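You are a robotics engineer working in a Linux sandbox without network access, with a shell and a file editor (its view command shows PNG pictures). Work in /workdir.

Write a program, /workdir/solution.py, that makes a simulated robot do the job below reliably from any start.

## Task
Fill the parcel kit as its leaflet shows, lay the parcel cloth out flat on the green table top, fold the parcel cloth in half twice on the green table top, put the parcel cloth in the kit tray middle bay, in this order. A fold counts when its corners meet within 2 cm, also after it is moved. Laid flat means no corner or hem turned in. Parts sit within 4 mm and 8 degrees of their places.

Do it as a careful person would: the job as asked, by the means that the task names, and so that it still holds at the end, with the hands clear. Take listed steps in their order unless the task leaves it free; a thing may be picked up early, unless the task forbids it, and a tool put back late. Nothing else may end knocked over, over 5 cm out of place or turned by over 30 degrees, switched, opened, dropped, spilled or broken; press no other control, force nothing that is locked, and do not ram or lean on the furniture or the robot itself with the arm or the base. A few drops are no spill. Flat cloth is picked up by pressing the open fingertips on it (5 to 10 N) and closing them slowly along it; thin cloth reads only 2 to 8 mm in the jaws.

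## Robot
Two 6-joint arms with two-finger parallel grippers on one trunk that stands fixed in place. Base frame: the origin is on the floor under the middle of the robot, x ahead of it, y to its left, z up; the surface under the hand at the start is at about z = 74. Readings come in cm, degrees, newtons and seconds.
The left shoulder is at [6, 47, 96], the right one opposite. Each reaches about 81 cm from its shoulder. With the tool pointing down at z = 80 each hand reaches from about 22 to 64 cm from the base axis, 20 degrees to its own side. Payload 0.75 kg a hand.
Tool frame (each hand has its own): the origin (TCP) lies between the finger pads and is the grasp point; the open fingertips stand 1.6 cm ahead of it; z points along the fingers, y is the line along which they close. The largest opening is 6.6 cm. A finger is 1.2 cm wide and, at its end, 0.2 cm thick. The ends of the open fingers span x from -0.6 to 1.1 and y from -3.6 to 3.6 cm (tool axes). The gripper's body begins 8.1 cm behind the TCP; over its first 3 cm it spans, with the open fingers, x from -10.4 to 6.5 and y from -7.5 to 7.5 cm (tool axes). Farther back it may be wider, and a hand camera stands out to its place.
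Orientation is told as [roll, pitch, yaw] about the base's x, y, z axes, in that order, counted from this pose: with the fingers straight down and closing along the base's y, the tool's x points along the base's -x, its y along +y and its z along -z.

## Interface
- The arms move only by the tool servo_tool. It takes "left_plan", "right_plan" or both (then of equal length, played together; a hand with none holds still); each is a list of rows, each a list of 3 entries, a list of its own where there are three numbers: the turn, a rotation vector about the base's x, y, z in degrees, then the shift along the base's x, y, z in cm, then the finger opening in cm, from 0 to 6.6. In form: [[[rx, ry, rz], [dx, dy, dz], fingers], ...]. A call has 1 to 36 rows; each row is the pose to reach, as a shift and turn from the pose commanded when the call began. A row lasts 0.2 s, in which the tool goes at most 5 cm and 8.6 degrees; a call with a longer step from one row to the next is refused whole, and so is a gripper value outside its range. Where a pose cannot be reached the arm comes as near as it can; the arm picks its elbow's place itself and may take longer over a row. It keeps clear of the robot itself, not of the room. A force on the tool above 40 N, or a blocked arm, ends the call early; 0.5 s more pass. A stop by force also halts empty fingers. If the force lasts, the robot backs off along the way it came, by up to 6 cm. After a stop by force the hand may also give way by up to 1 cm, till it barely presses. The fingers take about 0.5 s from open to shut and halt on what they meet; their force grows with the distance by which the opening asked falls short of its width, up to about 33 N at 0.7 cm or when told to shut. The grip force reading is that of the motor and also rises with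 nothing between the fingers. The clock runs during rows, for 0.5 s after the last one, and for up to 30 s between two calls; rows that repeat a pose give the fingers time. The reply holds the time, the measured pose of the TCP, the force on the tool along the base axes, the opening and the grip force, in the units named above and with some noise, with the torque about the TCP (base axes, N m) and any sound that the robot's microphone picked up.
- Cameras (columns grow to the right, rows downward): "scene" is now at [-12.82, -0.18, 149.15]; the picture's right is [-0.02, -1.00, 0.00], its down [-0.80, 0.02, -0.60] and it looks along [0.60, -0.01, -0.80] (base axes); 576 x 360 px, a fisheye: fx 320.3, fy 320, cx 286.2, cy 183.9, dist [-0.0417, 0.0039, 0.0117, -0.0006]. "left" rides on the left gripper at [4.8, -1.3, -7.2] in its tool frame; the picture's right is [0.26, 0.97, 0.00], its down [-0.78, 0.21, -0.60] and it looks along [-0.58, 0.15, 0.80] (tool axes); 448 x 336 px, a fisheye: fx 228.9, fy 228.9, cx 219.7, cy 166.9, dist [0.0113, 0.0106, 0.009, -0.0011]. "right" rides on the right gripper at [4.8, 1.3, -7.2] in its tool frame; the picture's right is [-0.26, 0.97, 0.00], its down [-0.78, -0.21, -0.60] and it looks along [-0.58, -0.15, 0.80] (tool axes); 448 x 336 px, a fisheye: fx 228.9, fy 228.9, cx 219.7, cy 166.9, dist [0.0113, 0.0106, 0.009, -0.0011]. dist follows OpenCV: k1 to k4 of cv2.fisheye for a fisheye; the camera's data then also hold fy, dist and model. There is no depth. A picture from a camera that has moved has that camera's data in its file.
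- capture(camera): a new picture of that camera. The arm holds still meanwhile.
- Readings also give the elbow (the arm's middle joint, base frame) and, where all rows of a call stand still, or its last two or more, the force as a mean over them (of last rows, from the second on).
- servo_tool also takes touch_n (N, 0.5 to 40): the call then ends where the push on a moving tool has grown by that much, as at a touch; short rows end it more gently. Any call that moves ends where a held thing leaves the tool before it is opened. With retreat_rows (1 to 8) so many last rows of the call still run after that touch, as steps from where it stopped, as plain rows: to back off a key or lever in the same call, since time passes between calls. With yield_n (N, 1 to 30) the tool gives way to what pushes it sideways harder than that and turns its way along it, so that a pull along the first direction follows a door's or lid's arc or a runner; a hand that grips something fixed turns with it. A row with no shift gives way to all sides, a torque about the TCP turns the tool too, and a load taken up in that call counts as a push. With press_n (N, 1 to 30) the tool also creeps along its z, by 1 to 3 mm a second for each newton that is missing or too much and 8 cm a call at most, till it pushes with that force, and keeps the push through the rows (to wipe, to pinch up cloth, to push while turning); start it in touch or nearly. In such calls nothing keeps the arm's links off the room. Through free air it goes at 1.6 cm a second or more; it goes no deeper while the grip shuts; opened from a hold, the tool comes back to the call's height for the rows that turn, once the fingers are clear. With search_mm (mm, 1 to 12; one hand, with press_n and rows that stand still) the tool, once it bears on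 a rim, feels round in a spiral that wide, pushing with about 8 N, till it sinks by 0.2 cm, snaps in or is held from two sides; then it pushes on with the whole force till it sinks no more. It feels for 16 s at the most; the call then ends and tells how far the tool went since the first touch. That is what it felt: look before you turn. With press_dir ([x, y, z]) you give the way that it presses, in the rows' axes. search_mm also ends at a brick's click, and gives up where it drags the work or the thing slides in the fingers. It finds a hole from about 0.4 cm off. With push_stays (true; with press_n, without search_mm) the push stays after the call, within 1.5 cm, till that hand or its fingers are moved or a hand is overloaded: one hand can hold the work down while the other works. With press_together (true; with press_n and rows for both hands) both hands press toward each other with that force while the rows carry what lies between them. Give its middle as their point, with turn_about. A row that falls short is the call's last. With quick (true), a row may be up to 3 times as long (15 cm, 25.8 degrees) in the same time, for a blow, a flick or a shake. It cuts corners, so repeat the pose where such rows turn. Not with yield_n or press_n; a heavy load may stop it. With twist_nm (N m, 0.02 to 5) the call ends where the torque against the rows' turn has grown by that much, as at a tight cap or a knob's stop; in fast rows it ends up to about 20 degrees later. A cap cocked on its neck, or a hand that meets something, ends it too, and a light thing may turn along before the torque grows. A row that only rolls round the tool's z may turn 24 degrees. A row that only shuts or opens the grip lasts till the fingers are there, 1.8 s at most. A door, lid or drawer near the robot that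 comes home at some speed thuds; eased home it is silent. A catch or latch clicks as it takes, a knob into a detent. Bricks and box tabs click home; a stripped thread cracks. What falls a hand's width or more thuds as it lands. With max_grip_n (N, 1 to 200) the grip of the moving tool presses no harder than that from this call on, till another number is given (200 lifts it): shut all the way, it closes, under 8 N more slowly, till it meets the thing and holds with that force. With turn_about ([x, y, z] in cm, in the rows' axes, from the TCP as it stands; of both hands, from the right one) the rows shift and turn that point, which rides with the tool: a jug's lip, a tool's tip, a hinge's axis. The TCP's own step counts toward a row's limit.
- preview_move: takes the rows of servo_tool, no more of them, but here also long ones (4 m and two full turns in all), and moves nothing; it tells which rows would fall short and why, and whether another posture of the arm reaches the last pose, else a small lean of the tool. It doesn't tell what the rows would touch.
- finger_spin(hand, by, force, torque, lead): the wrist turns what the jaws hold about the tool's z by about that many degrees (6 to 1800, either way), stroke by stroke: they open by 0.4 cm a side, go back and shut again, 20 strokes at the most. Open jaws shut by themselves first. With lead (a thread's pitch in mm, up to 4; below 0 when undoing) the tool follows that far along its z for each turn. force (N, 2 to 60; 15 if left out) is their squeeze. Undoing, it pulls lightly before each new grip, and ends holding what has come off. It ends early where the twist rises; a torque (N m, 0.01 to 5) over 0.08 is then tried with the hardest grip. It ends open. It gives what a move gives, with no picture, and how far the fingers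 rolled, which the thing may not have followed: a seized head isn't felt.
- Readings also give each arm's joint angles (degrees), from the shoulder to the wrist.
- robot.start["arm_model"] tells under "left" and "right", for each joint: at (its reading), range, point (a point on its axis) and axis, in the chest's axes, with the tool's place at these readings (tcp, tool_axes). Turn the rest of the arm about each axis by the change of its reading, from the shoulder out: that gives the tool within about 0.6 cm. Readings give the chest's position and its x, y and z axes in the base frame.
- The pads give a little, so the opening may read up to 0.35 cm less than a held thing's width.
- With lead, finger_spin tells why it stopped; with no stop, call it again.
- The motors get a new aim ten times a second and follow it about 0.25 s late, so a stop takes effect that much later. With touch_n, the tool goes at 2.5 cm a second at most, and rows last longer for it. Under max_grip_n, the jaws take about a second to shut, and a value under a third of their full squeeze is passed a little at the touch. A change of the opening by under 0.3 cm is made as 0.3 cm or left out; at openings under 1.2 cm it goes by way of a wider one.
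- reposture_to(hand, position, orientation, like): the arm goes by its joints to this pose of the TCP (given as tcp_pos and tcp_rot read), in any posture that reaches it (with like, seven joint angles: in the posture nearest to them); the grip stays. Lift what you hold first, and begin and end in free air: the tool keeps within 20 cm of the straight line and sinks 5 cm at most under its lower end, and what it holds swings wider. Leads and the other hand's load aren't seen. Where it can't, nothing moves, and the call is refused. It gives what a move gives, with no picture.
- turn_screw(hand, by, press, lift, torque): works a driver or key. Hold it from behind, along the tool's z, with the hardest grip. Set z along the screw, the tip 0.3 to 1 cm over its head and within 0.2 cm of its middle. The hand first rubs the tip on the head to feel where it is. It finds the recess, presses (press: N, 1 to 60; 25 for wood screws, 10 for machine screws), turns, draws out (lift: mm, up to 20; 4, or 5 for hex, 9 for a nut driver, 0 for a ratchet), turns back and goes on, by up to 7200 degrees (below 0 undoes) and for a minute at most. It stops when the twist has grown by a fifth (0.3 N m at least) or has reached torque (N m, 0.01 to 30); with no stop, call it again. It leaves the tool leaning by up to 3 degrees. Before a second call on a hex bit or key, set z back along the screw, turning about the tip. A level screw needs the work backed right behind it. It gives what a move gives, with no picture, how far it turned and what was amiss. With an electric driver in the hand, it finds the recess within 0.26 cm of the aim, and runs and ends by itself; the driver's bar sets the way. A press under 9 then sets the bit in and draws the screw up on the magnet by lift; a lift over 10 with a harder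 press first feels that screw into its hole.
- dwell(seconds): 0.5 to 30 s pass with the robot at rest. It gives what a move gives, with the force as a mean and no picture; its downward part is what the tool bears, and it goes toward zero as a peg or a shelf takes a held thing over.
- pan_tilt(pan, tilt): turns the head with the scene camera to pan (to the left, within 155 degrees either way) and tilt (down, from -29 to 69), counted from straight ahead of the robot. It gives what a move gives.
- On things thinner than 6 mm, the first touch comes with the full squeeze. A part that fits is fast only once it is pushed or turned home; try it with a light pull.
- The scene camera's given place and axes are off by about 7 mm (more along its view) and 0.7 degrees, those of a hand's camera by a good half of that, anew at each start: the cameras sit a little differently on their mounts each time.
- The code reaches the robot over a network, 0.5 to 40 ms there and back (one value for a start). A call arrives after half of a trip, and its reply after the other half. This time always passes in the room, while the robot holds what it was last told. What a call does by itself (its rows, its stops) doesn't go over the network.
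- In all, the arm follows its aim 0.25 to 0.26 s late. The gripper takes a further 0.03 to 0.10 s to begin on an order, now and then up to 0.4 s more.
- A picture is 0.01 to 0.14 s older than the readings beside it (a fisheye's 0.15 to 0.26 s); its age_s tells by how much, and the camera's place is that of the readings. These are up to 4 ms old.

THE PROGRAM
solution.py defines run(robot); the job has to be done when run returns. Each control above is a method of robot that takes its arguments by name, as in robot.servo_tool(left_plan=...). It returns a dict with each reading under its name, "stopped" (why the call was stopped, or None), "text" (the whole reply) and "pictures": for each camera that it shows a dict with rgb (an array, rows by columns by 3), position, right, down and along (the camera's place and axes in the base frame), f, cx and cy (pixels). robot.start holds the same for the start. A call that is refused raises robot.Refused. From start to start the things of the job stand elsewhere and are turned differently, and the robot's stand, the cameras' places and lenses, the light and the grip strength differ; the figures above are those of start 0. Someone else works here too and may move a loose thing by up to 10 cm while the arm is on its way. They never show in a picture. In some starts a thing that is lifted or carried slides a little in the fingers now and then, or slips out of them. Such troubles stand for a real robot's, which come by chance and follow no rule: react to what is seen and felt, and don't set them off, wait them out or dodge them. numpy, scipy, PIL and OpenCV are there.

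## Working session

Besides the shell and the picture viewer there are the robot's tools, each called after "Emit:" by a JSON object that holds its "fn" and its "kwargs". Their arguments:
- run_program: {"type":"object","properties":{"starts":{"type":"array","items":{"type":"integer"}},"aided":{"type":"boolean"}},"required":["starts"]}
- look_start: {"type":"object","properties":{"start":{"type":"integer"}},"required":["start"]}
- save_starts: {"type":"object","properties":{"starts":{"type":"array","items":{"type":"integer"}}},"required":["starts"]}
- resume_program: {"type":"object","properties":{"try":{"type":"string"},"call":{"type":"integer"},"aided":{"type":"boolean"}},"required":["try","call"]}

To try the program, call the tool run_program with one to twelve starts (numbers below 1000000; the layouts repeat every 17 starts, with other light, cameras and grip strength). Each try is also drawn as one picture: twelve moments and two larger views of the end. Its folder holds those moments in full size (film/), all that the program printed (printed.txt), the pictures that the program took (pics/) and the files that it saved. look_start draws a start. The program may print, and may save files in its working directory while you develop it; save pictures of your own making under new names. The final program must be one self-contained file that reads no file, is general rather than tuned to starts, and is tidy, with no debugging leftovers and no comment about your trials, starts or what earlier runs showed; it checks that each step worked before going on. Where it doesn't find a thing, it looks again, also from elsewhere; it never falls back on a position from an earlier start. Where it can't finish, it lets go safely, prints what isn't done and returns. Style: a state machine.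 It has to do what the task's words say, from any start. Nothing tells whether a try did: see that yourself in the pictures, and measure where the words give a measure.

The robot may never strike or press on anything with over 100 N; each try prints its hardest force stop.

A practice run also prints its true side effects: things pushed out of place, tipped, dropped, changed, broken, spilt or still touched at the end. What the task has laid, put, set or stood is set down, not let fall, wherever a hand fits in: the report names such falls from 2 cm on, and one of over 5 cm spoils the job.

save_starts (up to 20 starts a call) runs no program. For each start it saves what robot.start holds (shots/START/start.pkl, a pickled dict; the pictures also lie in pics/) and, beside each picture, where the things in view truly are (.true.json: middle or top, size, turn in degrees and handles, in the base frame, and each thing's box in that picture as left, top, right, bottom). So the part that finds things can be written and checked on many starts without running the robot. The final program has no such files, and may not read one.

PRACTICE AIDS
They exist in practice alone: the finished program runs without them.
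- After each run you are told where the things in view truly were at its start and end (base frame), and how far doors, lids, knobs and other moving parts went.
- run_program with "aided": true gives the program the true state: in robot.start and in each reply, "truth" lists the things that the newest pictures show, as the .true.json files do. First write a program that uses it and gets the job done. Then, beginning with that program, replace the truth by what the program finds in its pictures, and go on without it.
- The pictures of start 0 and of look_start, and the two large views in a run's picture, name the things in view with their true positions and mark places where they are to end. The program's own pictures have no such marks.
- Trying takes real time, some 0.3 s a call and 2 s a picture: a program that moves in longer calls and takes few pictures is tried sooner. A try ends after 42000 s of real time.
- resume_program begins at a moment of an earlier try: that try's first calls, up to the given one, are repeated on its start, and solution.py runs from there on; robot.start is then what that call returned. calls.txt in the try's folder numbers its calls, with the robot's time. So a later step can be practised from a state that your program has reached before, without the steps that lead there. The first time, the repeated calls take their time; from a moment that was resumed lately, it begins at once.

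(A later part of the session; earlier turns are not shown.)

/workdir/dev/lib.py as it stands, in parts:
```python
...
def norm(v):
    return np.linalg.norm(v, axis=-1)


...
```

View /workdir/pics/a.png

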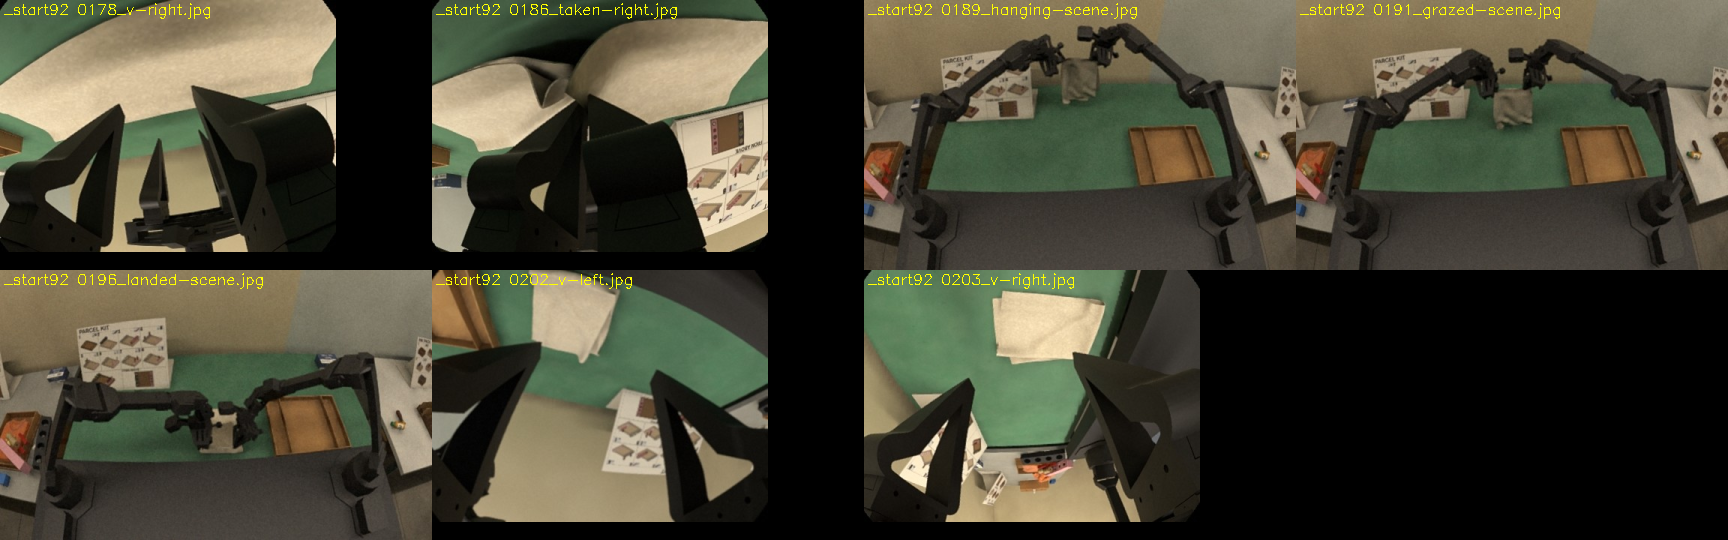

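```bash
cd /workdir; cat dev/tl2.py dev/t50.py dev/t51.py; cat dev/dbg.py
```

```text
import sys,re,glob
run=sys.argv[1]; pats=sys.argv[3] if len(sys.argv)>3 else 'XP|TRUE look|lifted|RETRY|stretch|pair '
for s in eval(sys.argv[2]):
    print('=====',s)
    for l in open(f'/workdir/runs/{run}_start{s}/log.txt'):
        if re.search(pats,l):
            l=re.sub(r'^\[(\d+) \d+\] ',r'\1 ',l.strip())
            l=re.sub(r'TRUE look \(\(.*\)\) open',r'T open',l); l=re.sub(r'(\d\.\d)0\b',r'\1',l); l=re.sub(r'(stretch [\d.]+).*',r'\1',l)
            print(l[:int(sys.argv[4]) if len(sys.argv)>4 else 170])
# flipped fold 2: tips relative to the left fingers around each pinch
import json,sys,re,numpy as np
np.set_printoptions(precision=1,suppress=True,linewidth=200)
for s in (88,92,93,95):
    tr={r[0]:r for r in map(json.loads,open(f'/workdir/runs/022_start{s}/trace.txt'))}
    log=open(f'/workdir/runs/022_start{s}/log.txt').read().split('\n')
    a=[int(l[1:].split()[0]) for l in log if 'STATE fold over' in l][0]; b=[int(l[1:].split()[0]) for l in log if 'did fold over' in l][0]
    C=np.array(tr[max(k for k in tr if k<=a)][1]); ks=np.argsort(C[:,1])[:2]; ks=ks[np.argsort(C[ks,2])]; print('==',s,'right tips (low first)',ks)
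    for l in log:
        if 'offset' in l and a<=int(l[1:].split()[0])<=b: print('   ',l[:110])
    ns=[n for n in sorted(tr) if a<n<=b]; last=None
    for n in ns:
        C=np.array(tr[n][1]); P=np.array(tr[n][2][0]); R=np.array(tr[n][2][1])
        if P[2]>78 and P[3]>1: continue
        row=np.round(np.r_[(C[ks[0]]-np.r_[P[:2],74]),(C[ks[1]]-np.r_[P[:2],74])],1)
        print(n,'L',np.round(P[:3]-(0,0,74),1),'w %.2f %.2f'%(P[3],R[3]),'tips',row[:3],row[3:])
# trace between two calls: true corners and fingertips
import json,sys,numpy as np
np.set_printoptions(precision=1,suppress=True,linewidth=220)
run,a,b=sys.argv[1],int(sys.argv[2]),int(sys.argv[3])
for r in map(json.loads,open(f'/workdir/runs/{run}/trace.txt')):
    if a<=r[0]<=b:
        C=np.array(r[1])-(0,0,74); H=np.array(r[2])-(0,0,74,0)
        print(r[0],' '.join('%5.1f %5.1f %4.1f |'%tuple(c) for c in C),' '.join('%s %5.1f %5.1f %4.1f w%.2f'%(n,*h) for n,h in zip('LR',H)))
import numpy as np, pickle, cv2, time, os
from PIL import Image
np.set_printoptions(suppress=True,linewidth=220,precision=2)
QUIET=[False]; ECHO=[False]; STATE={'t':0,'n':0}
def fmt(a):
    if isinstance(a,np.ndarray) and a.shape==(4,4):
        return 'P(%.2f %.2f %.2f|x %.1f|z %.3f %.3f %.3f)'%(*a[:3,3],np.degrees(np.arctan2(a[1,0],a[0,0])),*a[:3,2])
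    if isinstance(a,(float,np.floating)): return '%.2f'%a
    if isinstance(a,(list,tuple)): return '('+' '.join(fmt(x) for x in a)+')'
    return str(a)
def log(*a):
    s='[%d %.0f] '%(STATE['n'],STATE['t'])+' '.join(fmt(x) for x in a)
    if ECHO[0]: print(s)
    elif not QUIET[0]:
        with open('log.txt','a') as f: f.write(s+'\n')
def keep(name,obj):
    if ECHO[0] or QUIET[0]: return
    os.makedirs('keep',exist_ok=True)
    pickle.dump(obj,open('keep/%s.pkl'%name,'wb'))
def overlay(view,items=(),z=1):
    im=view.rgb.copy(); im[view.hidden>0]=im[view.hidden>0]//2+np.uint8([0,0,50])
    im=cv2.resize(im,None,fx=z,fy=z,interpolation=cv2.INTER_CUBIC)
    for k,it in enumerate(items):
        P=it[0].edges(it[1],view.eye)[0] if isinstance(it,tuple) else np.reshape(it,(-1,3))
        for u in (view.pixel(P)+.5)*z-.5: cv2.circle(im,(int(round(u[0])),int(round(u[1]))),1 if isinstance(it,tuple) else 2,[(0,255,255),(255,255,0),(255,0,255)][k%3],-1)
    return im
def snap(name,view,items=()):
    if ECHO[0] or QUIET[0]: return
    os.makedirs('dbg',exist_ok=True)
    im=view if isinstance(view,np.ndarray) else overlay(view,items,2)
    Image.fromarray(im).save('dbg/%04d_%s.jpg'%(STATE['n'],name.replace(' ','_')),quality=90)
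def truth(thing):
    """the true entry nearest to a thing's supposed middle, as text"""
    try:
        T=thing.T;m=thing.middle if hasattr(thing.shape,'length') else T[:3,3]-T[:3,2]*thing.shape.half[2]
        t=min((t for t in STATE['truth'] if t['name']==thing.shape.name),key=lambda t:np.linalg.norm(t['centre']-m))
        return 'mine-true %s true %s yaw %s tilt %s'%((m-t['centre']).round(2),t['centre'],t.get('yaw'),t.get('tilt'))
    except Exception as e: return ''
def _shared(G): return {k:v for k,v in G.items() if k in ('TRAY','BLACK','PINK','REEL','BOTTLE','CANDLE','WAX','SEAL','LEAFLET')}
def checkpoint(job,state,G):
    if ECHO[0] or QUIET[0]: return
    ids={id(v):k for k,v in _shared(G).items()};ids[id(job.rig.robot)]='robot'
    class P(pickle.Pickler):
        def persistent_id(s,o):
            if isinstance(o,type) and G.get(o.__name__) is o: return 'class '+o.__name__
            return ids.get(id(o))
        def reducer_override(s,o):
            if type(o).__name__=='View': return (object.__new__,(type(o),),dict(o.__dict__,maps=None))
            return NotImplemented
    os.makedirs('keep',exist_ok=True)
    P(open('keep/ck%04d.pkl'%STATE['n'],'wb'),2).dump((job,state,dict(STATE)))
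def restore(path,robot,G):
    class U(pickle.Unpickler):
        def persistent_load(s,k): return robot if k=='robot' else G[k[6:]] if k.startswith('class ') else G[k]
    job,state,st=U(open(path,'rb')).load();STATE.update(st)
    import glob; fs=glob.glob(os.path.dirname(path)+'/view*.pkl')
    if fs: BIAS[0]=pickle.load(open(sorted(fs)[-1],'rb'))['bias']
    return job,state
def resumed(robot,G):
    """(job,state) if this run is a resume; dev/resume.json maps 'time' of the moment to a checkpoint"""
    import glob,json
    if robot.start.get('time',0)<1: return None
    best=None
    for d in open('/workdir/dev/resume.txt').read().split():
        for l in open(f'/workdir/runs/{d}/log.txt'):
            if ' CHECKPOINT ' in l:
                w=l.split();k=w.index('CHECKPOINT');miss=abs(float(w[k+2])-robot.start['left_tcp_pos'][0])+abs(float(w[k+3])-robot.start['right_tcp_pos'][1])+abs(float(w[k+4])-robot.start['time'])/20
                if best is None or miss<=best[0]: best=(miss,f'/workdir/runs/{d}/keep/ck%04d.pkl'%int(w[k+1]))
    job,state=restore(best[1],robot,G);log('resumed',best)
    return job,state
def mark(job,state,G):
    log('STATE',state,'CHECKPOINT',STATE['n'],job.rig.left.fk(job.rig.left.q)[0,3],job.rig.right.fk(job.rig.right.q)[1,3],float(STATE['t']))
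    checkpoint(job,state,G)
# ---- cloth
V={}; BIAS=[np.eye(4)]
def tc():
    return next((t for t in STATE.get('truth') or [] if t['name']=='parcel cloth'),None)
def own():
    t=tc(); return None if not t or 'own_corners' not in t else np.array(t['own_corners'])@BIAS[0][:3,:3].T+BIAS[0][:3,3]
def view(c,v,name='v'):
    if ECHO[0] or QUIET[0]: return
    name+='-'+(v.arm.name if v.arm else 'scene'); snap(name,v.rgb)
    if V.get('keep'): keep('view%04d_%s'%(STATE['n'],name),dict(rgb=v.rgb,lens=v.lens,frame=v.frame,hidden=v.hidden,reference=v.reference,arm=v.arm and v.arm.name,truth=STATE.get('truth') or [],tcps=[b.tcp for b in c.rig.arms],bias=BIAS[0],tray=c.rig.things[0].T,leaflet=c.rig.things[3].T))
def status(name):
    C=own()
    if C is not None:
        D=np.linalg.norm(C[:,None]-C,axis=-1)
        log('TRUE',name,C.round(2).tolist(),'open',tc()['lies_open'],'top',tc()['top_z'],'d01 %.1f d32 %.1f d03 %.1f d12 %.1f max %.1f'%(D[0,1],D[3,2],D[0,3],D[1,2],D.max()))
def shots(c,name):
    if not V.get('shots'): return
    for a in [a for a in c.rig.arms if a.tcp[0,3]>18 and abs(a.tcp[1,3])<56][:2]+[None]*(name!='pinched'): view(c,c.rig.picture(a),name)
    status(name); log('widths',[a.width for a in c.rig.arms],[a.tcp[:3,3] for a in c.rig.arms])
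def crease(c,across):
    C=own()
    if C is None: return ''
    out=[]
    for a,b in (c.rig.arms,c.rig.arms[::-1]):
        p,q=[x.tcp[:3,:3]@(.25,0,1.6)+x.tcp[:3,3] for x in (a,b)]; d=(C-p)@across; near=np.linalg.norm(C-p,axis=1)<np.linalg.norm(C-q,axis=1)
        out.append(d[near].round(2).tolist())
    return 'true offsets %s'%out
def outline(c,vs):
    status('look')
    if ECHO[0] or QUIET[0]: return
    o=c.outline; m=o.middle; H=27; st=H/195; g=np.arange(H,-H,-st)[:390]; P=np.stack(np.meshgrid(g+m[0],g+m[1],[74.15],indexing='ij'),-1)[:,:,0]; acc=0;w=0
    for v in vs:
        k=v.sees(P)*(1/np.linalg.norm(P-v.eye,axis=-1))**8; u=v.pixel(P).astype(np.float32); acc=acc+k[...,None]*cv2.remap(v.rgb,u[...,0],u[...,1],cv2.INTER_LINEAR); w=w+k
    im=np.ascontiguousarray(np.uint8(acc/(w[...,None]+1e-40))); U=lambda p:(int(round((m[1]+H-p[1])/st)),int(round((m[0]+H-p[0])/st)))
    for p,s in zip(o.rim,o.sure): cv2.circle(im,U(p),0,(0,0,255) if s else (255,0,255))
    for k,p in enumerate(own() if own() is not None else []): cv2.circle(im,U(p),2,(255,0,0),-1); cv2.putText(im,str(k),U(p-(2,0,0)),0,.4,(255,0,0),1)
    for k in o.corners()[:6]:
        a=np.radians(k.inward); cv2.line(im,U(k.point),U(k.point+2.3*np.array([np.cos(a),np.sin(a),0])),(0,255,255),1); cv2.putText(im,'%d'%(100*k.score),U(k.point+(1,0,0)),0,.45,(255,255,0),1)
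    cv2.putText(im,'%.0f %.0f'%tuple(m[:2]),(300,385),0,.45,(255,255,255),1); snap('top',im)
def behind(corner,folds,share):
    """the true verdict, where there is one"""
    C=own()
    if C is None or not V.get('true behind'): return share
    near=C[np.argsort(np.linalg.norm(C[:,:2]-corner[:2],axis=1))[:2*folds]]
    low=near[:,2].min()<75.6; log('true behind',low,near[:,2]); return float(low)
def quick(c,name,arm=None,corner=None):
    "perhaps one hand picture, and the true tips"
    if not V.get('quick'): return
    if arm: view(c,c.rig.picture(arm),name)
    C=own(); nm=np.linalg.norm
    if C is None: return
    D=nm(C[:,None]-C,axis=-1); H=nm(C[:,None,:2]-C[:,:2],axis=-1); P=np.array([.25,0,1.6])
    near=[(a.name[0],k,t.round(1).tolist()) for a in c.rig.arms for k in range(4) for t in [a.tcp[:3,:3].T@(C[k]-a.tcp[:3,3])-P] if nm(t)<8 and a.width<3]
    log('XP',name,'spread %.1f (3d %.1f)'%(H.max(),D.max()),'rel',(C-np.r_[C[:,:2].mean(0),74]).round(1).tolist(),'mean',C.mean(0)[:2],*(['corner',corner[:2]] if corner is not None else []),*(['tool',near,[a.width for a in c.rig.arms]] if near else []))
    return H.max()
def scene(c,name):
    if V.get('quick'): view(c,c.rig.picture(),name); quick(c,name)
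def trace(rig,name):
    C=own() if V.get('trace') and name=='servo_tool' and not (ECHO[0] or QUIET[0]) else None
    if C is not None:
        import json
        with open('trace.txt','a') as f: f.write(json.dumps([STATE['n'],C.round(2).tolist(),[(a.tcp[:3,:3]@(.25,0,1.6)+a.tcp[:3,3]).round(2).tolist()+[a.width] for a in rig.arms],tc()['lies_open']])+'\n')
```

```bash
cd /workdir && cat src/e_outline.py
```

```text
# ---------------------------------------------------------------- seeing the cloth

LONG, SHORT = 41.5, 29.1


class Corner:
    """A tip of the cloth's outline, the heading into the cloth there, and how like a free corner it is."""

    def __init__(self, point, inward, score):
        self.point, self.inward, self.score = on_table(point), inward, score


class Outline:
    """What some views show of the cloth on the table, or of its part about a spot."""

    STEP = 0.2

    def __init__(self, views, front, spot=None, right=-48):
        low, high = ((0, right), (front + 60, 40)) if spot is None else (spot[:2] - 10, spot[:2] + 10)
        chart = self.chart = Chart((max(low[0], front + 0.3), low[1]), high, self.STEP)
        total, weights = 0, 1e-6
        for view in views:
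            values, seen = chart.draw(view, view.covered(), TABLE + 0.15)
            weight = seen * (view.lens[0] / norm(on_table(chart.xy) - view.eye)) ** 2 * (4 - 3 * values)
            total, weights = total + weight * values, weights + weight
        self.values, self.seen = np.float32(total / weights), np.uint8(weights > 1e-3)
        if low[0] < front + 0.3 and len(self.values) > 8:
            self.values[:7] = np.minimum(self.values[:7], cv2.dilate(self.values[7:8], np.ones((1, 9))))
        self.mask = largest(cv2.morphologyEx(np.uint8(self.values > 0.5), cv2.MORPH_OPEN, np.ones((3, 3))), 3)
        self.area = self.mask.sum() * self.STEP ** 2
        if self.area < (25 if spot is None else 5):
            raise Retry("the cloth is not in view")
        cells = cv2.findContours(np.uint8(self.mask), cv2.RETR_EXTERNAL, cv2.CHAIN_APPROX_NONE)[0][0][:, 0, ::-1]
        rim = chart.place(np.vstack([cells, cells[:1]]))
        arcs = np.r_[0, np.cumsum(norm(np.diff(rim, axis=0)))]
        rim = np.stack([np.interp(np.arange(0, arcs[-1], self.STEP), arcs, column) for column in rim.T], -1)
        self.rim = sum(np.roll(rim, k, 0) for k in (-1, 0, 1)) / 3
        self.sure = self.at(cv2.erode(self.seen, np.ones((5, 5)), borderValue=0), self.rim) > 0
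        self.middle = on_table(chart.xy[self.mask].mean(0))

    def at(self, image, points):
        return sample(image, self.chart.cell(points)[..., ::-1])

    def corners(self):
        """The tips of the outline, the likeliest corners first."""
        rim, count = self.rim, len(self.rim)
        sides, bows, straights, gaps = [], [], [], []
        for sense in (1, -1):
            arcs = rim[(np.arange(count)[:, None] + sense * np.arange(4, 50)) % count]
            side = unit(arcs[:, 12:17].mean(1) - arcs[:, :3].mean(1))
            across = side[:, ::-1] * (1, -1)
            offsets = np.abs(((arcs - arcs[:, :3].mean(1)[:, None]) * across[:, None]).sum(-1))
            sides.append(side)
            bows.append(offsets[:, :18].max(1))
            straights.append(np.cumprod(offsets < 0.3 + 0.015 * np.arange(46), 1).mean(1))
            gaps.append(((rim - arcs[:, :3].mean(1)) * across).sum(-1))
        angles = np.degrees(np.arccos(np.clip((sides[0] * sides[1]).sum(-1), -1, 1)))
        inward = unit(sides[0] + sides[1])
        scores = (np.exp(-0.5 * ((angles - 88) / 16) ** 2) / (1 + (np.hypot(*bows) / 0.45) ** 2)
                  / (1 + (np.hypot(*gaps) / 0.35) ** 2) * (0.3 + 0.7 * np.sqrt(straights[0] * straights[1])))
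        scores = np.maximum(scores * (0.12 + 0.88 * self.sure), 0.04 * (1 - angles / 160))
        scores *= self.at(np.uint8(self.mask), rim + 1.5 * inward) > 0
        corners = []
        while scores.max() > 0.005:
            k = scores.argmax()
            corners.append(Corner(rim[k] - 0.15 * inward[k], heading(inward[k]), scores[k]))
            scores[norm(rim - rim[k]) < 3] = 0
        return corners

    def border(self, a, b, shares, reach):
        """How far the border lies to the right of the line from a to b, at these shares of it; nan where unseen."""
        steps = np.linspace(-reach, reach, 81)
        points = (a + shares[:, None] * (b - a))[:, None] + steps[:, None] * np.cross(unit(b - a), Z)
        values = self.at(self.values, points)
        inside = np.minimum.accumulate(np.maximum.accumulate(values[:, ::-1], 1)[:, ::-1], 1)
        known = (self.at(self.seen, points) > 0).all(1) & (inside[:, 0] > 0.9) & (inside[:, -1] < 0.1)
        return np.where(known, reach * (2 * inside.mean(1) - 1), np.nan)

    def between(self, a, b):
        """The share of the rim that lies between two points on it, the shorter way round."""
        share = abs(norm(self.rim - a[:2]).argmin() - norm(self.rim - b[:2]).argmin()) / len(self.rim)
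        return min(share, 1 - share)

    def quad(self):
        """The corners, anticlockwise, at which the outline's four straight sides meet."""
        corners = on_table(cv2.boxPoints(cv2.minAreaRect(np.float32(self.rim))))
        corners = corners[np.argsort(heading(corners - corners.mean(0)))]
        shares = np.linspace(0.12, 0.88, 30)
        for reach in (2.0, 0.8):
            lines = []
            for a, b in zip(corners, np.roll(corners, -1, 0)):
                ends = straight(shares, self.border(a, b, shares, reach))
                a, b = np.array([a, b]) + np.nan_to_num(ends)[:, None] * np.cross(unit(b - a), Z)
                lines.append(np.cross([*a[:2], 1], [*b[:2], 1]))
            meets = np.cross(np.roll(lines, 1, 0), lines)
            corners = on_table(meets[:, :2] / meets[:, 2:])
        return corners

    def fault(self, size, over, under, flat):
        """What keeps the outline from being a rectangle of this size, within these margins; None if nothing."""
        quad = self.quad()
        sides = norm(np.roll(quad, -1, 0) - quad)
        misses = sides - np.tile(sorted(size, reverse=bool(sides[0] > sides[1])), 2)
        polygon = np.float32(quad[:, :2])
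        depths = np.array([cv2.pointPolygonTest(polygon, point, True) for point in self.rim[self.sure].tolist()])
        clear = norm(self.rim[self.sure][:, None] - polygon).min(1) > 4
        sharp = [corner.point for corner in self.corners() if corner.score > 0.06]
        tips = [min((norm(point - corner) for point in sharp), default=np.inf) for corner in quad]
        log('shape', sides, 'area', self.area / np.prod(size), cv2.contourArea(polygon) / np.prod(size), 'depths', depths.min(), depths[clear].max(), 'tips', tips, 'sure', self.sure.mean())  # DBG
        if misses.max() > over or misses.min() < -under:
            return f"it measures {sides[::2].mean():.1f} by {sides[1::2].mean():.1f} cm"
        if max(-depths.min(), depths[clear].max()) > (1.6 if flat else 2.5):
            return "a side is not straight"
        if flat and max(tips) > 1.8:
            return "a corner is turned in"
        if flat and cv2.contourArea(polygon) < 0.945 * np.prod(size):
            return "it is wrinkled"
        return None


def straight(shares, values):
    """The values at shares 0 and 1 of a straight line through the known values, outliers left aside."""
    known = np.isfinite(values)
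    if known.sum() < 4:
        return np.full(2, np.nan)
    factors, values = np.stack([1 - shares, shares], -1)[known], values[known]
    ends = np.full(2, np.median(values))
    for scale in (0.6, 0.3, 0.2, 0.2):
        weights = 1 / (1 + ((values - factors @ ends) / scale) ** 2)
        ends = np.linalg.solve(factors.T * weights @ factors + 0.02 * np.array([[1, -1], [-1, 1]]), factors.T @ (weights * values))
    return ends
```

```bash
cd /workdir && cat > dev/t53.py <<'EOF'
# spreading history of a run: per look the true corner errors against a fitted rectangle, and what was done
import sys,re,numpy as np
run=sys.argv[1]
R=np.array([(-14.6,20.6),(14.6,20.6),(14.6,-20.6),(-14.6,-20.6)])
def fit(C):
    best=None
    for M in (R,R*(1,-1)):
        for drop in (None,0,1,2,3):
            k=[i for i in range(4) if i!=drop]; a=M[k]-M[k].mean(0); b=C[k]-C[k].mean(0)
            t=np.arctan2((a[:,0]*b[:,1]-a[:,1]*b[:,0]).sum(),(a*b).sum()); Q=np.array([[np.cos(t),-np.sin(t)],[np.sin(t),np.cos(t)]])
            e=np.linalg.norm((M-M[k].mean(0))@Q.T+C[k].mean(0)-C,axis=1); s=np.minimum(e,2.5).sum()
            if best is None or s<best[0]: best=(s,e,M is R)
    return best[1],best[2]
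for s in eval(sys.argv[2]):
    print('==',s,'layout',s%17); C=None; line=''
    for l in open(f'/workdir/runs/{run}_start{s}/log.txt'):
        n=l[1:].split()[0]
        if 'TRUE look' in l:
            C=np.array([[float(x) for x in g.split()] for g in re.findall(r'\(([-\d. ]+)\)',l)[:4]]); e,face=fit(C[:,:2])
            print(f'  {n:>4} {line:58s} open',l.split('open')[1].split()[0],'top %.1f'%(float(l.split('top')[1].split()[0])-74),'err',' '.join('%4.1f'%x for x in e),'' if face else 'flip'); line=''
        elif 'STATE' in l:
            st=l.split('STATE ')[1].split(' CHECK')[0]
            if st=='fold': print('  -> fold'); break
            if st!='inspect': line+=st+' '
        elif ' pair ' in l and C is not None:
            P=[np.array([float(x) for x in g.split()]) for g in re.findall(r'\[([-\d. ]+)\]',l.split('pair')[1])]
            pr=' '.join('c%d~%.1f'%(np.linalg.norm(C[:,:2]-p,axis=1).argmin(),np.linalg.norm(C[:,:2]-p,axis=1).min()) for p in P)
            line=re.sub(r'<.*>','',line)+'<'+pr+'>'
        elif ' lay ' in l: line+=' span %s s%s'%(l.split()[3],l.split()[4][:2])
        elif 'lifted' in l and l.split()[3]!='0': line+='+'
        elif 'RETRY' in l: line+=' R!'
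EOF
python3 dev/t53.py 022 "range(87,99)"
```

```text
== 87 layout 2
    81 wake calibrate survey clear  R! R! R! R!                   open 0.31 top 5.4 err 12.6 15.2 13.0 13.0 
   102 draw out                                                   open 0.59 top 4.7 err  0.5  6.5 14.7  7.0 
   153 spread <c0~4.0 c3~0.3>+++ span 30.61 s1.                   open 0.90 top 3.6 err  0.7  0.2  0.6  4.6 
   181 spread <c1~0.1 c2~0.1> span 36.39 s-1                      open 0.95 top 3.5 err  1.0  0.3  0.1  1.4 
   203 smooth                                                     open 0.93 top 3.5 err  0.3  0.1  0.4  2.7 
   239 spread <c1~0.3 c2~0.1>+ span 37.20 s-1                     open 0.93 top 3.5 err  0.9  0.4  0.5  0.8 
   255 smooth                                                     open 0.92 top 3.5 err  0.8  0.8  0.7  0.9 
  -> fold
== 88 layout 3
    88 wake calibrate survey clear                                open 0.35 top 6.6 err 11.0 20.2 13.6 11.2 
   103 draw out                                                   open 0.63 top 5.0 err  3.6 15.6  2.9  1.2 
   133 spread <c0~0.5 c3~0.2> span 35.73 s1.                      open 0.92 top 3.6 err  0.7  1.3  0.2  0.9 
   155 smooth                                                     open 0.92 top 3.6 err  0.5  2.3  0.1  0.5 
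   187 spread <c1~0.3 c2~0.0>+ span 36.95 s-1                     open 0.93 top 3.6 err  0.3  2.4  0.3  0.3 
   204 smooth                                                     open 0.93 top 3.5 err  0.4  4.9  0.6  0.4 
   228 spread <c0~0.4 c3~0.1> span 39.16 s1.                      open 0.94 top 3.5 err  1.1  1.6  0.5  1.8 
   244 smooth                                                     open 0.94 top 3.6 err  0.5  1.5  1.1  0.8 
  -> fold
== 89 layout 4
    88 wake calibrate survey clear  R!                            open 0.32 top 5.1 err 14.4 16.0 11.8 13.5 
   138 draw out spread <c0~5.7 c3~0.3>+ span 35.73 s1.            open 0.77 top 2.6 err  2.8 12.7  3.1  0.8 
   160 spread <c1~0.4 c2~0.1> span 36.07 s-1                      open 0.96 top 1.9 err  0.1  0.3  0.4  0.5 
   177 smooth                                                     open 0.94 top 1.9 err  0.0  0.4  0.5  0.8 
  -> fold
== 90 layout 5
    97 wake  R!recover calibrate survey clear                     open 0.27 top 5.8 err 14.0 16.5 12.4 14.6 
   118 draw out                                                   open 0.63 top 3.8 err 10.3  4.6  1.7  3.2 
   162 spread <c0~0.5 c3~0.1>++ span 37.80 s1.                    open 0.90 top 2.2 err  0.9  3.3  0.6  0.7 
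   191 spread <c1~0.1 c2~0.6> span 37.47 s-1                      open 0.96 top 1.0 err  0.5  0.1  0.5  0.1 
  -> fold
== 91 layout 6
    85 wake calibrate survey clear  R!                            open 0.30 top 5.2 err 13.8 19.2 14.4 14.2 
   100 draw out                                                   open 0.71 top 3.8 err 11.0  6.3  1.8  5.1 
   131 spread <c0~0.2 c3~0.2> span 36.39 s1.                      open 0.86 top 3.0 err  1.6  8.0  1.4  0.3 
   156 spread <c0~0.7 c3~1.9> span 42.21 s1.                      open 0.37 top 4.9 err 16.1 14.2  4.9 26.8 
   189 spread <c0~1.0 c2~0.2> span 41.63 s1.                      open 0.58 top 3.1 err  1.4  0.6  0.7 45.3 
   213 spread <c1~0.4 c2~2.0> R!regain                            open 0.28 top 4.6 err 35.7 10.7 21.4 33.0 
   240 spread <c2~9.3 c1~4.2> span 21.06 s-1                      open 0.42 top 4.2 err 15.3  1.5 16.8 24.9 flip
== 92 layout 7
    92 wake calibrate survey clear                                open 0.32 top 4.8 err 12.5 16.9 12.6 12.5 
   108 draw out                                                   open 0.69 top 3.5 err  4.3 13.9  2.8  1.7 
   139 spread <c0~0.2 c3~0.2>+ span 36.46 s1.                     open 0.97 top 1.3 err  0.1  0.3  0.2  1.2 
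   149 smooth                                                     open 0.97 top 0.7 err  0.1  0.4  0.6  0.6 
  -> fold
== 93 layout 8
    93 wake calibrate survey clear                                open 0.34 top 6.4 err 13.9 15.0 12.1 12.7 
   114 draw out                                                   open 0.71 top 3.4 err  8.2  9.7  1.4  5.2 
   139 spread <c0~6.1 c2~0.3> span 41.26 s-1                      open 0.60 top 2.9 err  2.2 39.4  0.9  1.3 
   176 spread <c3~0.2 c2~0.2>+ span 25.04 s1.                     open 0.74 top 3.0 err  5.5  8.7  1.3  4.5 
   210 spread <c2~0.6 c1~0.3> span 36.37 s1.                      open 0.89 top 2.4 err  0.9  6.1  1.5  0.6 
   240 spread <c3~0.5 c0~0.9>+ span 36.30 s-1                     open 0.97 top 1.6 err  0.2  2.4  0.3  0.1 
   262 smooth                                                     open 0.96 top 0.9 err  0.2  1.5  0.4  0.4 
  -> fold
== 94 layout 9
    88 wake calibrate survey clear                                open 0.28 top 5.6 err 13.7 18.7 13.9 15.0 
   103 draw out                                                   open 0.68 top 4.2 err  5.7 13.9  3.8  2.1 
   127 spread <c0~0.4 c3~0.1> span 33.79 s1.                      open 0.80 top 2.9 err  8.3  2.6  0.6  2.9 
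   152 spread <c1~0.5 c2~0.1> span 39.20 s-1                      open 0.97 top 2.0 err  0.3  2.8  0.3  0.2 
   168 smooth                                                     open 0.98 top 1.4 err  0.1  2.5  0.1  0.2 
  -> fold
== 95 layout 10
    94 wake calibrate survey clear  R!                            open 0.34 top 4.9 err 12.5 17.6 12.4 12.8 
   109 draw out                                                   open 0.61 top 4.2 err  7.3 11.5  4.8  5.6 
   144 spread <c0~0.3 c3~0.2> span 38.17 s1.                      open 0.80 top 2.7 err  1.4  9.5  1.6  0.4 
   173 spread <c1~1.5 c2~0.1> span 37.42 s-1                      open 0.98 top 1.7 err  0.1  2.4  0.1  0.2 
  -> fold
== 96 layout 11
    91 wake calibrate survey clear                                open 0.31 top 5.6 err 12.2 20.5 14.3 13.2 
   106 draw out                                                   open 0.58 top 4.0 err  5.3 17.8  3.8  1.6 
   144 spread <c0~0.4 c3~0.3>+ span 35.13 s1.                     open 0.92 top 2.2 err  0.4  0.5  0.2  2.2 
   160 smooth                                                     open 0.94 top 2.1 err  0.1  0.8  0.8  1.5 
  -> fold
== 97 layout 12
    84 wake calibrate survey clear                                open 0.33 top 5.1 err 13.0 17.5 13.2 12.1 
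   100 draw out                                                   open 0.67 top 3.4 err  3.4 15.8  2.2  1.3 
   128 spread <c0~0.2 c3~0.3> span 37.11 s1.                      open 0.85 top 2.4 err  5.2  5.7  0.8  0.4 
   155 spread <c0~0.5 c3~0.1> span 38.20 s1.                      open 0.98 top 1.1 err  0.3  2.6  0.4  2.7 
   174 smooth                                                     open 0.98 top 1.0 err  0.2  2.6  0.3  2.8 
   200 spread <c1~1.5 c2~0.0> span 37.59 s-1                      open 0.93 top 2.8 err  0.2  4.6  0.0  0.3 
   234 spread <c0~0.6 c3~0.0>+ span 36.10 s1.                     open 0.95 top 1.9 err  1.1  6.3  0.9  1.9 
   259 spread <c1~2.0 c2~0.3> span 36.75 s-1                      open 0.97 top 1.1 err  0.1  4.9  0.2  0.2 
   269 smooth                                                     open 0.97 top 0.9 err  0.1  5.1  0.1  0.1 
  -> fold
== 98 layout 13
    97 wake calibrate survey clear                                open 0.32 top 5.4 err 12.6 18.1 13.7 14.0 
   112 draw out                                                   open 0.53 top 4.8 err  8.8 11.9  7.1  6.7 
   144 spread <c3~0.5 c2~0.3> span 24.10 s1.                      open 0.74 top 3.4 err  6.5  2.3  7.6 12.9 
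   176 spread <c1~2.7 c2~0.9> span 35.17 s-1                      open 0.86 top 3.3 err  7.8  2.3  0.8  2.1 
   213 spread <c0~0.3 c3~0.2>+ span 34.78 s1.                     open 0.79 top 2.6 err  6.5  3.1  0.9  2.7 
   238 spread <c1~1.6 c2~0.2> span 34.06 s-1                      open 0.87 top 2.6 err  1.2  3.1  1.4  0.2 
   264 spread <c1~1.6 c2~0.5> span 35.68 s-1                      open 0.89 top 3.0 err  0.6  1.3  2.6  0.8 
```

```bash
cd /workdir && cat > dev/t54.py <<'EOF'
# per look: each true corner against the rectangle through the others (inward along short, along long; height)
import sys,re,numpy as np
run=sys.argv[1]
R=np.array([(-14.6,20.6),(14.6,20.6),(14.6,-20.6),(-14.6,-20.6)])
def fit(C):
    best=None
    for M in (R,R*(1,-1)):
        for drop in (None,0,1,2,3):
            k=[i for i in range(4) if i!=drop]; a=M[k]-M[k].mean(0); b=C[k]-C[k].mean(0)
            t=np.arctan2((a[:,0]*b[:,1]-a[:,1]*b[:,0]).sum(),(a*b).sum()); Q=np.array([[np.cos(t),-np.sin(t)],[np.sin(t),np.cos(t)]])
            d=((M-M[k].mean(0))@Q.T+C[k].mean(0)-C)@Q*np.sign(M); s=np.minimum(np.linalg.norm(d,axis=1),1.2).sum()
            if best is None or s<best[0]: best=(s,d)
    return best[1]
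for s in eval(sys.argv[2]):
    print('==',s); line=''
    for l in open(f'/workdir/runs/{run}_start{s}/log.txt'):
        n=l[1:].split()[0]
        if 'TRUE look' in l:
            C=np.array([[float(x) for x in g.split()] for g in re.findall(r'\(([-\d. ]+)\)',l)[:4]]); d=fit(C[:,:2])
            if float(l.split('open')[1].split()[0])>0.84: print(f'  {n:>4} {line:10s}',' | '.join('%4.1f %4.1f z%.2f'%(*x,c[2]-74) for x,c in zip(d,C)))
            line=''
        elif 'STATE' in l:
            st=l.split('STATE ')[1].split(' CHECK')[0]
            if st=='fold': break
            if st!='inspect': line=st
EOF
python3 dev/t54.py 022 "[88,89,90,92,93,94,95,96,97]"; for s in 93 94 95; do grep -E "XP (taken|hanging|grazed|landed|released|low)" runs/022_start$s/log.txt | head -5 | cut -c1-170; done; ls runs/022_start94/dbg | tr '\n' ' ' | cut -c1-1500
```

```text
== 88
   133 spread      0.0  0.6 z0.40 |  1.7  0.7 z0.10 |  0.1  0.0 z0.10 |  0.1  0.6 z1.30
   155 smooth      0.0  0.5 z0.20 |  2.0  1.0 z0.10 |  0.1  0.0 z0.10 |  0.1  0.5 z1.30
   187 spread      0.2  0.2 z0.50 |  0.9  2.2 z0.10 | -0.0  0.3 z0.60 | -0.2 -0.1 z0.40
   204 smooth      0.3  0.1 z0.40 |  1.1  4.8 z0.10 |  0.3  0.5 z0.50 | -0.1 -0.4 z0.20
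   228 spread      0.1  1.4 z0.10 |  1.3  1.7 z1.00 |  0.1  0.1 z0.50 |  0.1  1.3 z0.10
   244 smooth      0.3  0.8 z0.10 |  0.3  2.1 z0.70 |  0.0  0.4 z0.50 | -0.2  0.5 z0.10
== 89
   160 spread     -0.0 -0.0 z0.10 |  0.1  0.3 z0.10 |  0.4  0.1 z1.10 |  0.5  0.1 z0.10
   177 smooth      0.0  0.0 z0.10 |  0.2  0.3 z0.10 |  0.5  0.1 z0.80 |  0.7  0.3 z0.10
== 90
   162 spread      0.1  0.8 z0.70 |  3.3 -0.3 z0.10 |  0.5  0.2 z0.10 |  0.4  0.6 z0.80
   191 spread      0.2  0.5 z0.70 | -0.0  0.1 z0.20 |  0.2  0.4 z0.60 | -0.0  0.1 z0.60
== 92
   139 spread      0.1 -0.0 z0.80 |  0.1 -0.2 z0.10 | -0.0 -0.2 z0.10 | -0.2  1.2 z0.10
   149 smooth      0.0  0.1 z0.50 |  0.4  0.1 z0.10 | -0.3 -0.5 z0.10 |  0.1  0.6 z0.10
== 93
   210 spread      0.7  0.6 z0.50 |  3.0  5.3 z0.10 |  1.1  1.0 z1.40 |  0.4 -0.4 z0.30
   240 spread     -0.2 -0.1 z1.00 |  1.0  2.2 z0.10 | -0.1 -0.2 z0.30 |  0.0  0.1 z0.10
   262 smooth     -0.2  0.0 z0.60 |  1.3  0.7 z0.10 | -0.1 -0.3 z0.30 |  0.1  0.4 z0.10
== 94
   152 spread      0.2  0.3 z2.00 |  2.5  1.1 z0.10 | -0.1  0.3 z0.10 | -0.2  0.0 z0.10
   168 smooth      0.1  0.0 z1.40 |  2.1  1.4 z0.10 | -0.1  0.1 z0.10 | -0.1 -0.1 z0.10
== 95
   173 spread     -0.0  0.1 z0.10 |  1.6  1.9 z0.10 |  0.0 -0.1 z0.60 |  0.1  0.2 z0.10
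== 96
   144 spread      0.4  0.0 z1.00 |  0.4 -0.2 z0.10 |  0.0 -0.2 z0.10 |  1.2  1.8 z1.40
   160 smooth      0.3 -0.3 z0.40 |  0.5 -0.1 z0.10 | -0.2 -0.4 z0.10 |  1.3  1.5 z1.30
== 97
   128 spread      5.2 -0.1 z0.90 |  5.6  1.3 z0.10 | -0.4  0.7 z0.10 | -0.0  0.4 z0.10
   155 spread      0.2  0.2 z0.80 |  1.7  1.9 z0.10 | -0.3 -0.3 z0.10 |  1.2  2.4 z0.10
   174 smooth      0.1  0.2 z0.70 |  1.7  2.0 z0.10 | -0.2 -0.3 z0.10 |  1.4  2.4 z0.10
   200 spread     -0.0  0.2 z0.80 |  3.1  3.4 z0.10 |  0.0 -0.0 z0.40 |  0.0  0.2 z0.10
   234 spread     -0.6  0.9 z0.60 |  5.5  3.0 z1.00 |  0.1 -0.9 z0.40 |  0.7  1.8 z0.10
   259 spread      0.0  0.1 z0.50 |  4.2  2.5 z0.70 | -0.2  0.0 z0.60 | -0.2  0.1 z0.10
   269 smooth      0.1  0.1 z0.50 |  4.2  2.9 z0.50 | -0.1  0.1 z0.50 | -0.1  0.0 z0.10
[274 598] XP hanging spread 42.4 (3d 42.5) rel ((0.70 -21.30 7.90) (0.40 -19.60 6.00) (-0.80 21.10 5.00) (-0.30 19.90 4.80)) mean [21.52 13.07]
[276 601] XP grazed spread 42.4 (3d 42.4) rel ((2.90 -21.30 1.30) (1.80 -19.40 0.10) (-3.10 20.70 0.10) (-1.60 20.00 0.10)) mean [29.24 13.03]
[314 672] XP taken spread 41.7 (3d 41.7) rel ((3.90 -21.60 1.90) (1.10 -16.70 2.00) (-3.10 19.50 0.20) (-1.80 18.80 0.10)) mean [31.47 13.11] tool ((l 0 (-3.10 -5.00 1.60
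[179 445] XP hanging spread 41.3 (3d 41.3) rel ((-1.10 20.70 4.70) (0.30 20.10 5.20) (0.40 -20.50 4.10) (0.30 -20.20 4.10)) mean [19.83  5.08]
[181 448] XP grazed spread 40.8 (3d 40.8) rel ((-0.50 20.40 0.50) (1.90 20.20 1.10) (-0.50 -20.30 0.10) (-0.90 -20.40 0.10)) mean [25.76  4.96]
[200 491] XP hanging spread 8.1 (3d 8.2) rel ((-4.70 0.30 4.30) (-1.30 1.20 3.90) (2.50 -1.00 4.60) (3.50 -0.50 5.30)) mean [57.07 -8.43]
[202 494] XP grazed spread 5.4 (3d 5.4) rel ((-3.50 0.30 0.50) (0.10 1.50 0.10) (1.50 -0.90 0.70) (1.80 -0.90 0.80)) mean [52.4  -9.19]
[185 426] XP hanging spread 41.7 (3d 42.1) rel ((-0.30 21.20 9.50) (-1.60 19.20 5.00) (1.30 -20.40 4.00) (0.60 -20.00 7.00)) mean [20.56 13.81]
[187 428] XP grazed spread 42.0 (3d 42.1) rel ((2.00 21.30 2.90) (-1.10 19.50 1.00) (-1.70 -20.50 0.10) (0.90 -20.30 0.70)) mean [27.28 13.87]
[225 492] XP taken spread 33.5 (3d 33.6) rel ((1.60 16.40 0.40) (-1.10 14.90 1.00) (-3.80 -16.60 3.60) (3.30 -14.60 0.30)) mean [33.58 13.41] tool ((l 2 (1.00 0.10 -1.40)
0004_scene.jpg 0084_v-scene.jpg 0086_v-left.jpg 0087_v-right.jpg 0088_top.jpg 0088_v-scene.jpg 0091_v-left.jpg 0092_v-right.jpg 0101_v-left.jpg 0102_v-right.jpg 0103_top.jpg 0103_v-scene.jpg 0105_v-left.jpg 0106_v-right.jpg 0125_v-left.jpg 0126_v-right.jpg 0127_top.jpg 0127_v-scene.jpg 0129_v-left.jpg 0130_v-right.jpg 0150_v-left.jpg 0151_v-right.jpg 0152_top.jpg 0152_v-scene.jpg 0166_v-left.jpg 0167_v-right.jpg 0168_top.jpg 0168_v-scene.jpg 0170_v-left.jpg 0171_v-right.jpg 0179_hanging-scene.jpg 0181_grazed-scene.jpg 0186_v-left.jpg 0187_v-right.jpg 0188_top.jpg 0188_v-scene.jpg 0191_v-left.jpg 0192_v-right.jpg 0200_hanging-scene.jpg 0202_grazed-scene.jpg 0208_v-left.jpg 0209_v-right.jpg 0210_top.jpg 0210_v-scene.jpg 0213_v-right.jpg 0226_v-right.jpg 0227_v-scene.jpg 0229_v-right.jpg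 0230_top.jpg 0230_v-scene.jpg 0233_v-right.jpg 0239_v-right.jpg 0240_v-scene.jpg 0242_v-right.jpg 0243_v-scene.jpg 0245_v-right.jpg 0246_top.jpg 0246_v-scene.jpg 0249_v-right.jpg 0255_v-right.jpg 0256_v-scene.jpg 0258_v-right.jpg 0259_v-scene.jpg 0261_v-right.jpg 0262_top.jpg 0262_v-scene.jpg 0265_v-right.jpg 0271_s-taken-right.jpg 0273_s-raised-scene.jpg 0275_s-half-scene.jpg 0277_s-landed-right.jpg 0281_check-right.jpg 
```

```bash
cd /workdir && ls runs | tr '\n' ' ' | tail -c 700; echo; for d in 018_start71 019_start71 020_start71 021_start75 021_start82; do echo == $d; grep -E "XP (before|taken|aim|folded|wiped|landed|released)|lifted|offset" runs/$d/log.txt | tail -n 40 | grep -B3 -A3 -E "XP (aim|folded|wiped)" | head -9 | cut -c1-200; done; grep -n "def fold(" -A22 src_022/h_cloth.py | cut -c1-200
```

```text
t41 015_start42 015_start44 015_start46 015_start47 015_start48 015_start50 016_start51 016_start52 016_start53 016_start54 016_start55 016_start56 016_start57 016_start58 016_start59 016_start60 016_start61 016_start62 017_start63 017_start64 017_start65 017_start66 017_start67 017_start68 017_start69 017_start70 017_start71 017_start72 017_start73 017_start74 018_start71 019_start71 020_start71 021_start75 021_start76 021_start77 021_start78 021_start79 021_start80 021_start81 021_start82 021_start83 021_start84 021_start85 021_start86 022_start87 022_start88 022_start89 022_start90 022_start91 022_start92 022_start93 022_start94 022_start95 022_start96 022_start97 022_start98 023_start92 
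== 018_start71
[251 506] lifted 0 ((left 4.60 0.31) (right 4.60 0.99))
[253 506] XP taken spread 38.3 (3d 38.5) rel ((-0.30 -18.80 2.40) (-0.40 -19.00 3.60) (0.80 19.30 0.20) (-0.20 18.60 0.40)) mean [27.68 12.06] tool ((l 0 (1.30 0.20 -0.80)) (l 1 (0.90 -0.00 -2.00)))
[256 512] XP aim spread 6.2 (3d 8.9) rel ((-0.40 -2.90 5.70) (-0.40 -2.70 6.80) (0.90 3.20 0.20) (-0.10 2.40 0.40)) mean [27.35  8.34] tool ((l 0 (1.30 0.20 -0.90)) (l 1 (0.90 0.30 -1.90)))
[259 514] XP landed spread 4.2 (3d 5.1) rel ((-0.10 -1.60 1.90) (-0.00 -1.80 3.10) (0.70 2.20 0.10) (-0.50 1.30 0.10)) mean [27.81  9.58] tool ((l 0 (1.30 0.10 -0.80)) (l 1 (0.90 0.20 -1.90)) (l 2 (1.
[263 519] XP folded spread 1.4 (3d 2.4) rel ((-0.10 -0.20 2.40) (-0.10 0.30 1.90) (0.60 0.40 0.20) (-0.50 -0.40 0.20)) mean [27.77 11.28] tool ()
[271 533] XP wiped spread 1.4 (3d 1.5) rel ((-0.10 0.20 1.40) (-0.10 0.20 1.20) (0.70 0.30 0.10) (-0.40 -0.70 0.20)) mean [27.65 11.73] tool ()
[282 554] lifted 0 ((right 5.50 0.36))
== 019_start71
[251 506] lifted 0 ((left 4.60 0.29) (right 4.60 0.60))
[253 506] XP taken spread 38.2 (3d 38.3) rel ((-0.40 -18.80 1.70) (-0.30 -18.90 3.00) (0.80 19.30 0.20) (-0.20 18.50 0.40)) mean [27.68 12.06] tool ((l 0 (1.60 0.10 -0.70)) (l 1 (1.00 0.00 -1.80)))
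[256 512] XP aim spread 5.9 (3d 8.6) rel ((-0.70 -2.70 5.40) (-0.50 -2.40 6.70) (1.10 3.00 0.20) (0.10 2.20 0.40)) mean [27.49  5.06] tool ((l 0 (1.60 0.10 -0.60)) (l 1 (1.00 0.10 -1.80)))
[259 514] XP landed spread 4.1 (3d 4.5) rel ((-0.40 -1.90 1.40) (-0.20 -1.60 2.70) (0.80 2.10 0.30) (-0.20 1.30 0.10)) mean [28.   6.5] tool ((l 0 (1.60 0.00 -0.60)) (l 1 (1.00 -0.00 -1.80)) (l 2 (0.6
[263 519] XP folded spread 2.1 (3d 2.9) rel ((-0.40 -0.80 2.30) (-0.30 0.30 1.70) (1.00 0.70 0.20) (-0.30 -0.10 0.20)) mean [28.02  8.08] tool ()
[271 534] XP wiped spread 1.6 (3d 2.0) rel ((-0.40 -0.10 1.30) (-0.40 0.10 1.10) (1.00 0.60 0.10) (-0.20 -0.50 0.20)) mean [27.97  8.45] tool ()
[284 557] lifted 0 ((right 4.80 0.42))
== 020_start71
[251 506] lifted 0 ((left 4.60 0.31) (right 4.60 0.94))
[253 506] XP taken spread 38.3 (3d 38.5) rel ((-0.30 -18.90 2.50) (-0.30 -19.00 3.70) (0.80 19.30 0.20) (-0.20 18.60 0.40)) mean [27.71 12.13] tool ((l 0 (1.40 0.10 -0.90)) (l 1 (0.90 0.00 -2.00)))
[256 512] XP aim spread 6.9 (3d 9.2) rel ((-0.30 -3.30 5.80) (-0.20 -2.80 6.90) (0.70 3.50 0.20) (-0.20 2.70 0.40)) mean [27.43  3.86] tool ((l 0 (1.30 0.10 -0.80)) (l 1 (0.90 0.30 -2.00)))
[259 515] XP landed spread 4.0 (3d 4.2) rel ((-0.20 -1.90 1.80) (-0.10 -1.40 2.80) (0.60 2.00 0.40) (-0.30 1.20 0.10)) mean [27.75  5.81] tool ((l 0 (1.30 0.10 -0.90)) (l 1 (0.90 0.30 -1.90)) (l 2 (0.
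[263 519] XP folded spread 1.8 (3d 2.6) rel ((-0.20 -0.70 2.10) (-0.30 0.30 1.40) (0.90 0.70 0.20) (-0.30 -0.20 0.20)) mean [27.69  7.26] tool ()
[271 533] XP wiped spread 1.6 (3d 1.7) rel ((-0.20 0.10 1.20) (-0.40 -0.00 1.00) (0.90 0.50 0.10) (-0.30 -0.50 0.10)) mean [27.57  8.06] tool ()
[284 561] lifted 0 ((right 6.40 0.56))
== 021_start75
[638 1339] lifted 0 ((left 4.60 0.38) (right 4.60 0.26))
[639 1339] XP taken spread 36.8 (3d 36.8) rel ((-0.00 18.10 0.80) (-0.40 18.50 0.20) (-0.10 -18.30 1.30) (0.60 -18.20 2.20)) mean [28.12 15.45] tool ((l 2 (1.90 -0.20 -0.40)) (l 3 (0.90 -0.00 -1.00)))
[641 1345] offset [27.41  8.76] [ 1.59 -2.  ] 42 0.29
[641 1345] XP aim spread 5.6 (3d 8.2) rel ((-1.10 2.20 0.80) (-1.50 2.50 0.20) (0.80 -2.50 5.50) (1.70 -2.20 6.20)) mean [26.76  4.49] corner [25.41  7.18] tool ((l 0 (4.80 5.60 1.90)) (l 2 (1.90 -0.2
[645 1353] XP folded spread 1.9 (3d 2.3) rel ((0.50 0.40 0.30) (-0.00 0.50 0.20) (-0.60 -1.20 1.70) (0.20 0.20 1.50)) mean [25.26  6.63]
[658 1381] offset [25.09  8.97] [-1.4 -0.9] 45 0.89
[664 1396] lifted 0 ((right 6.60 0.68))
[666 1398] XP s-lifted spread 2.1 (3d 2.6) rel ((0.40 -0.60 10.00) (0.80 0.20 9.40) (-1.00 0.90 11.20) (-0.20 -0.50 10.90)) mean [29.19  5.22] tool ((r 0 (-2.10 0.10 -1.00)) (r 1 (-2.20 -0.80 -0.40)) 
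== 021_start82
[462 923] lifted 0 ((left 4.60 0.30) (right 4.60 0.27))
[463 923] XP taken spread 36.7 (3d 36.9) rel ((1.20 18.20 0.50) (-0.90 18.40 0.10) (-1.00 -18.30 2.10) (0.80 -18.30 3.10)) mean [29.34 16.2 ] tool ((l 2 (1.80 0.20 -0.70)) (l 3 (-0.30 0.30 -0.80))) (0
[465 929] offset [27.6   8.75] [ 1.2  -0.76] 43 0.76
[465 929] XP aim spread 5.2 (3d 8.0) rel ((0.90 2.50 0.50) (-1.30 2.20 0.10) (-0.70 -2.40 5.50) (1.10 -2.30 6.20)) mean [28.17  4.84] corner [26.85  7.54] tool ((l 0 (2.10 5.60 3.80)) (l 1 (4.20 5.40 
[469 936] XP folded spread 2.5 (3d 2.5) rel ((1.20 0.90 0.30) (-1.20 0.30 0.10) (-0.50 -0.80 0.80) (0.60 -0.40 1.50)) mean [27.99  6.39]
[483 966] offset [26.41  7.21] [-0.52  0.29] 43 1.18
[488 977] lifted 0 ((right 6.60 0.63))
[490 979] XP s-lifted spread 2.7 (3d 3.2) rel ((1.30 1.00 7.50) (-0.60 -0.70 5.70) (-0.20 -1.20 7.90) (-0.50 0.90 7.40)) mean [34.75 -1.38] tool ((r 0 (-1.40 0.30 0.30)) (r 1 (1.20 0.90 2.10)) (r 2 (1
369:    def fold(self):
370-        """Pinches the cloth at both ends of the crease, lifts it so that it hangs double, and lays it down trailing."""
371-        quad, opening = self.outline.quad(), dbg.V.get('opening', 5.5)
372-        middles = (quad + np.roll(quad, -1, 0)) / 2
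373-        ends = max((middles[::2], middles[1::2]), key=lambda ends: norm(ends[0] - ends[1]))
374-        hang = (SHORT - opening) / 2
375-        for x, y in itertools.product((0, 1.5, -1.5), dbg.V.get('fold y', (13.5, 11.5))):
376-            tips = on_table((max(29.5, self.finder.front + 6.5) + x, y))
377-            grabs = self.crease_grabs(ends[np.argsort(-ends[:, 1])], opening, grazing(tips, X, hang, tips[0] - 20.5), hang + 5.5)
378-            cost, plan = self.hands.plan(grabs)
379-            log('fold way', ends[:, :2].round(1).tolist(), tips[:2], cost)  # DBG
380-            if plan:
381-                break
382-        else:
383-            print("the hands do not reach the crease")
384-            return "spread"
385-        self.lift_crease(grabs, plan, 0.12, X)
386-        self.expect(tips + SHORT / 4 * X, SHORT / 2 * X, LONG * Y)
387-        self.folds = 1
388-        return "inspect"
389-
390-    def fold_again(self):
391-        """Lifts the strip by its middle in the same way, and lays it down with its closed edge towards the robot."""
```

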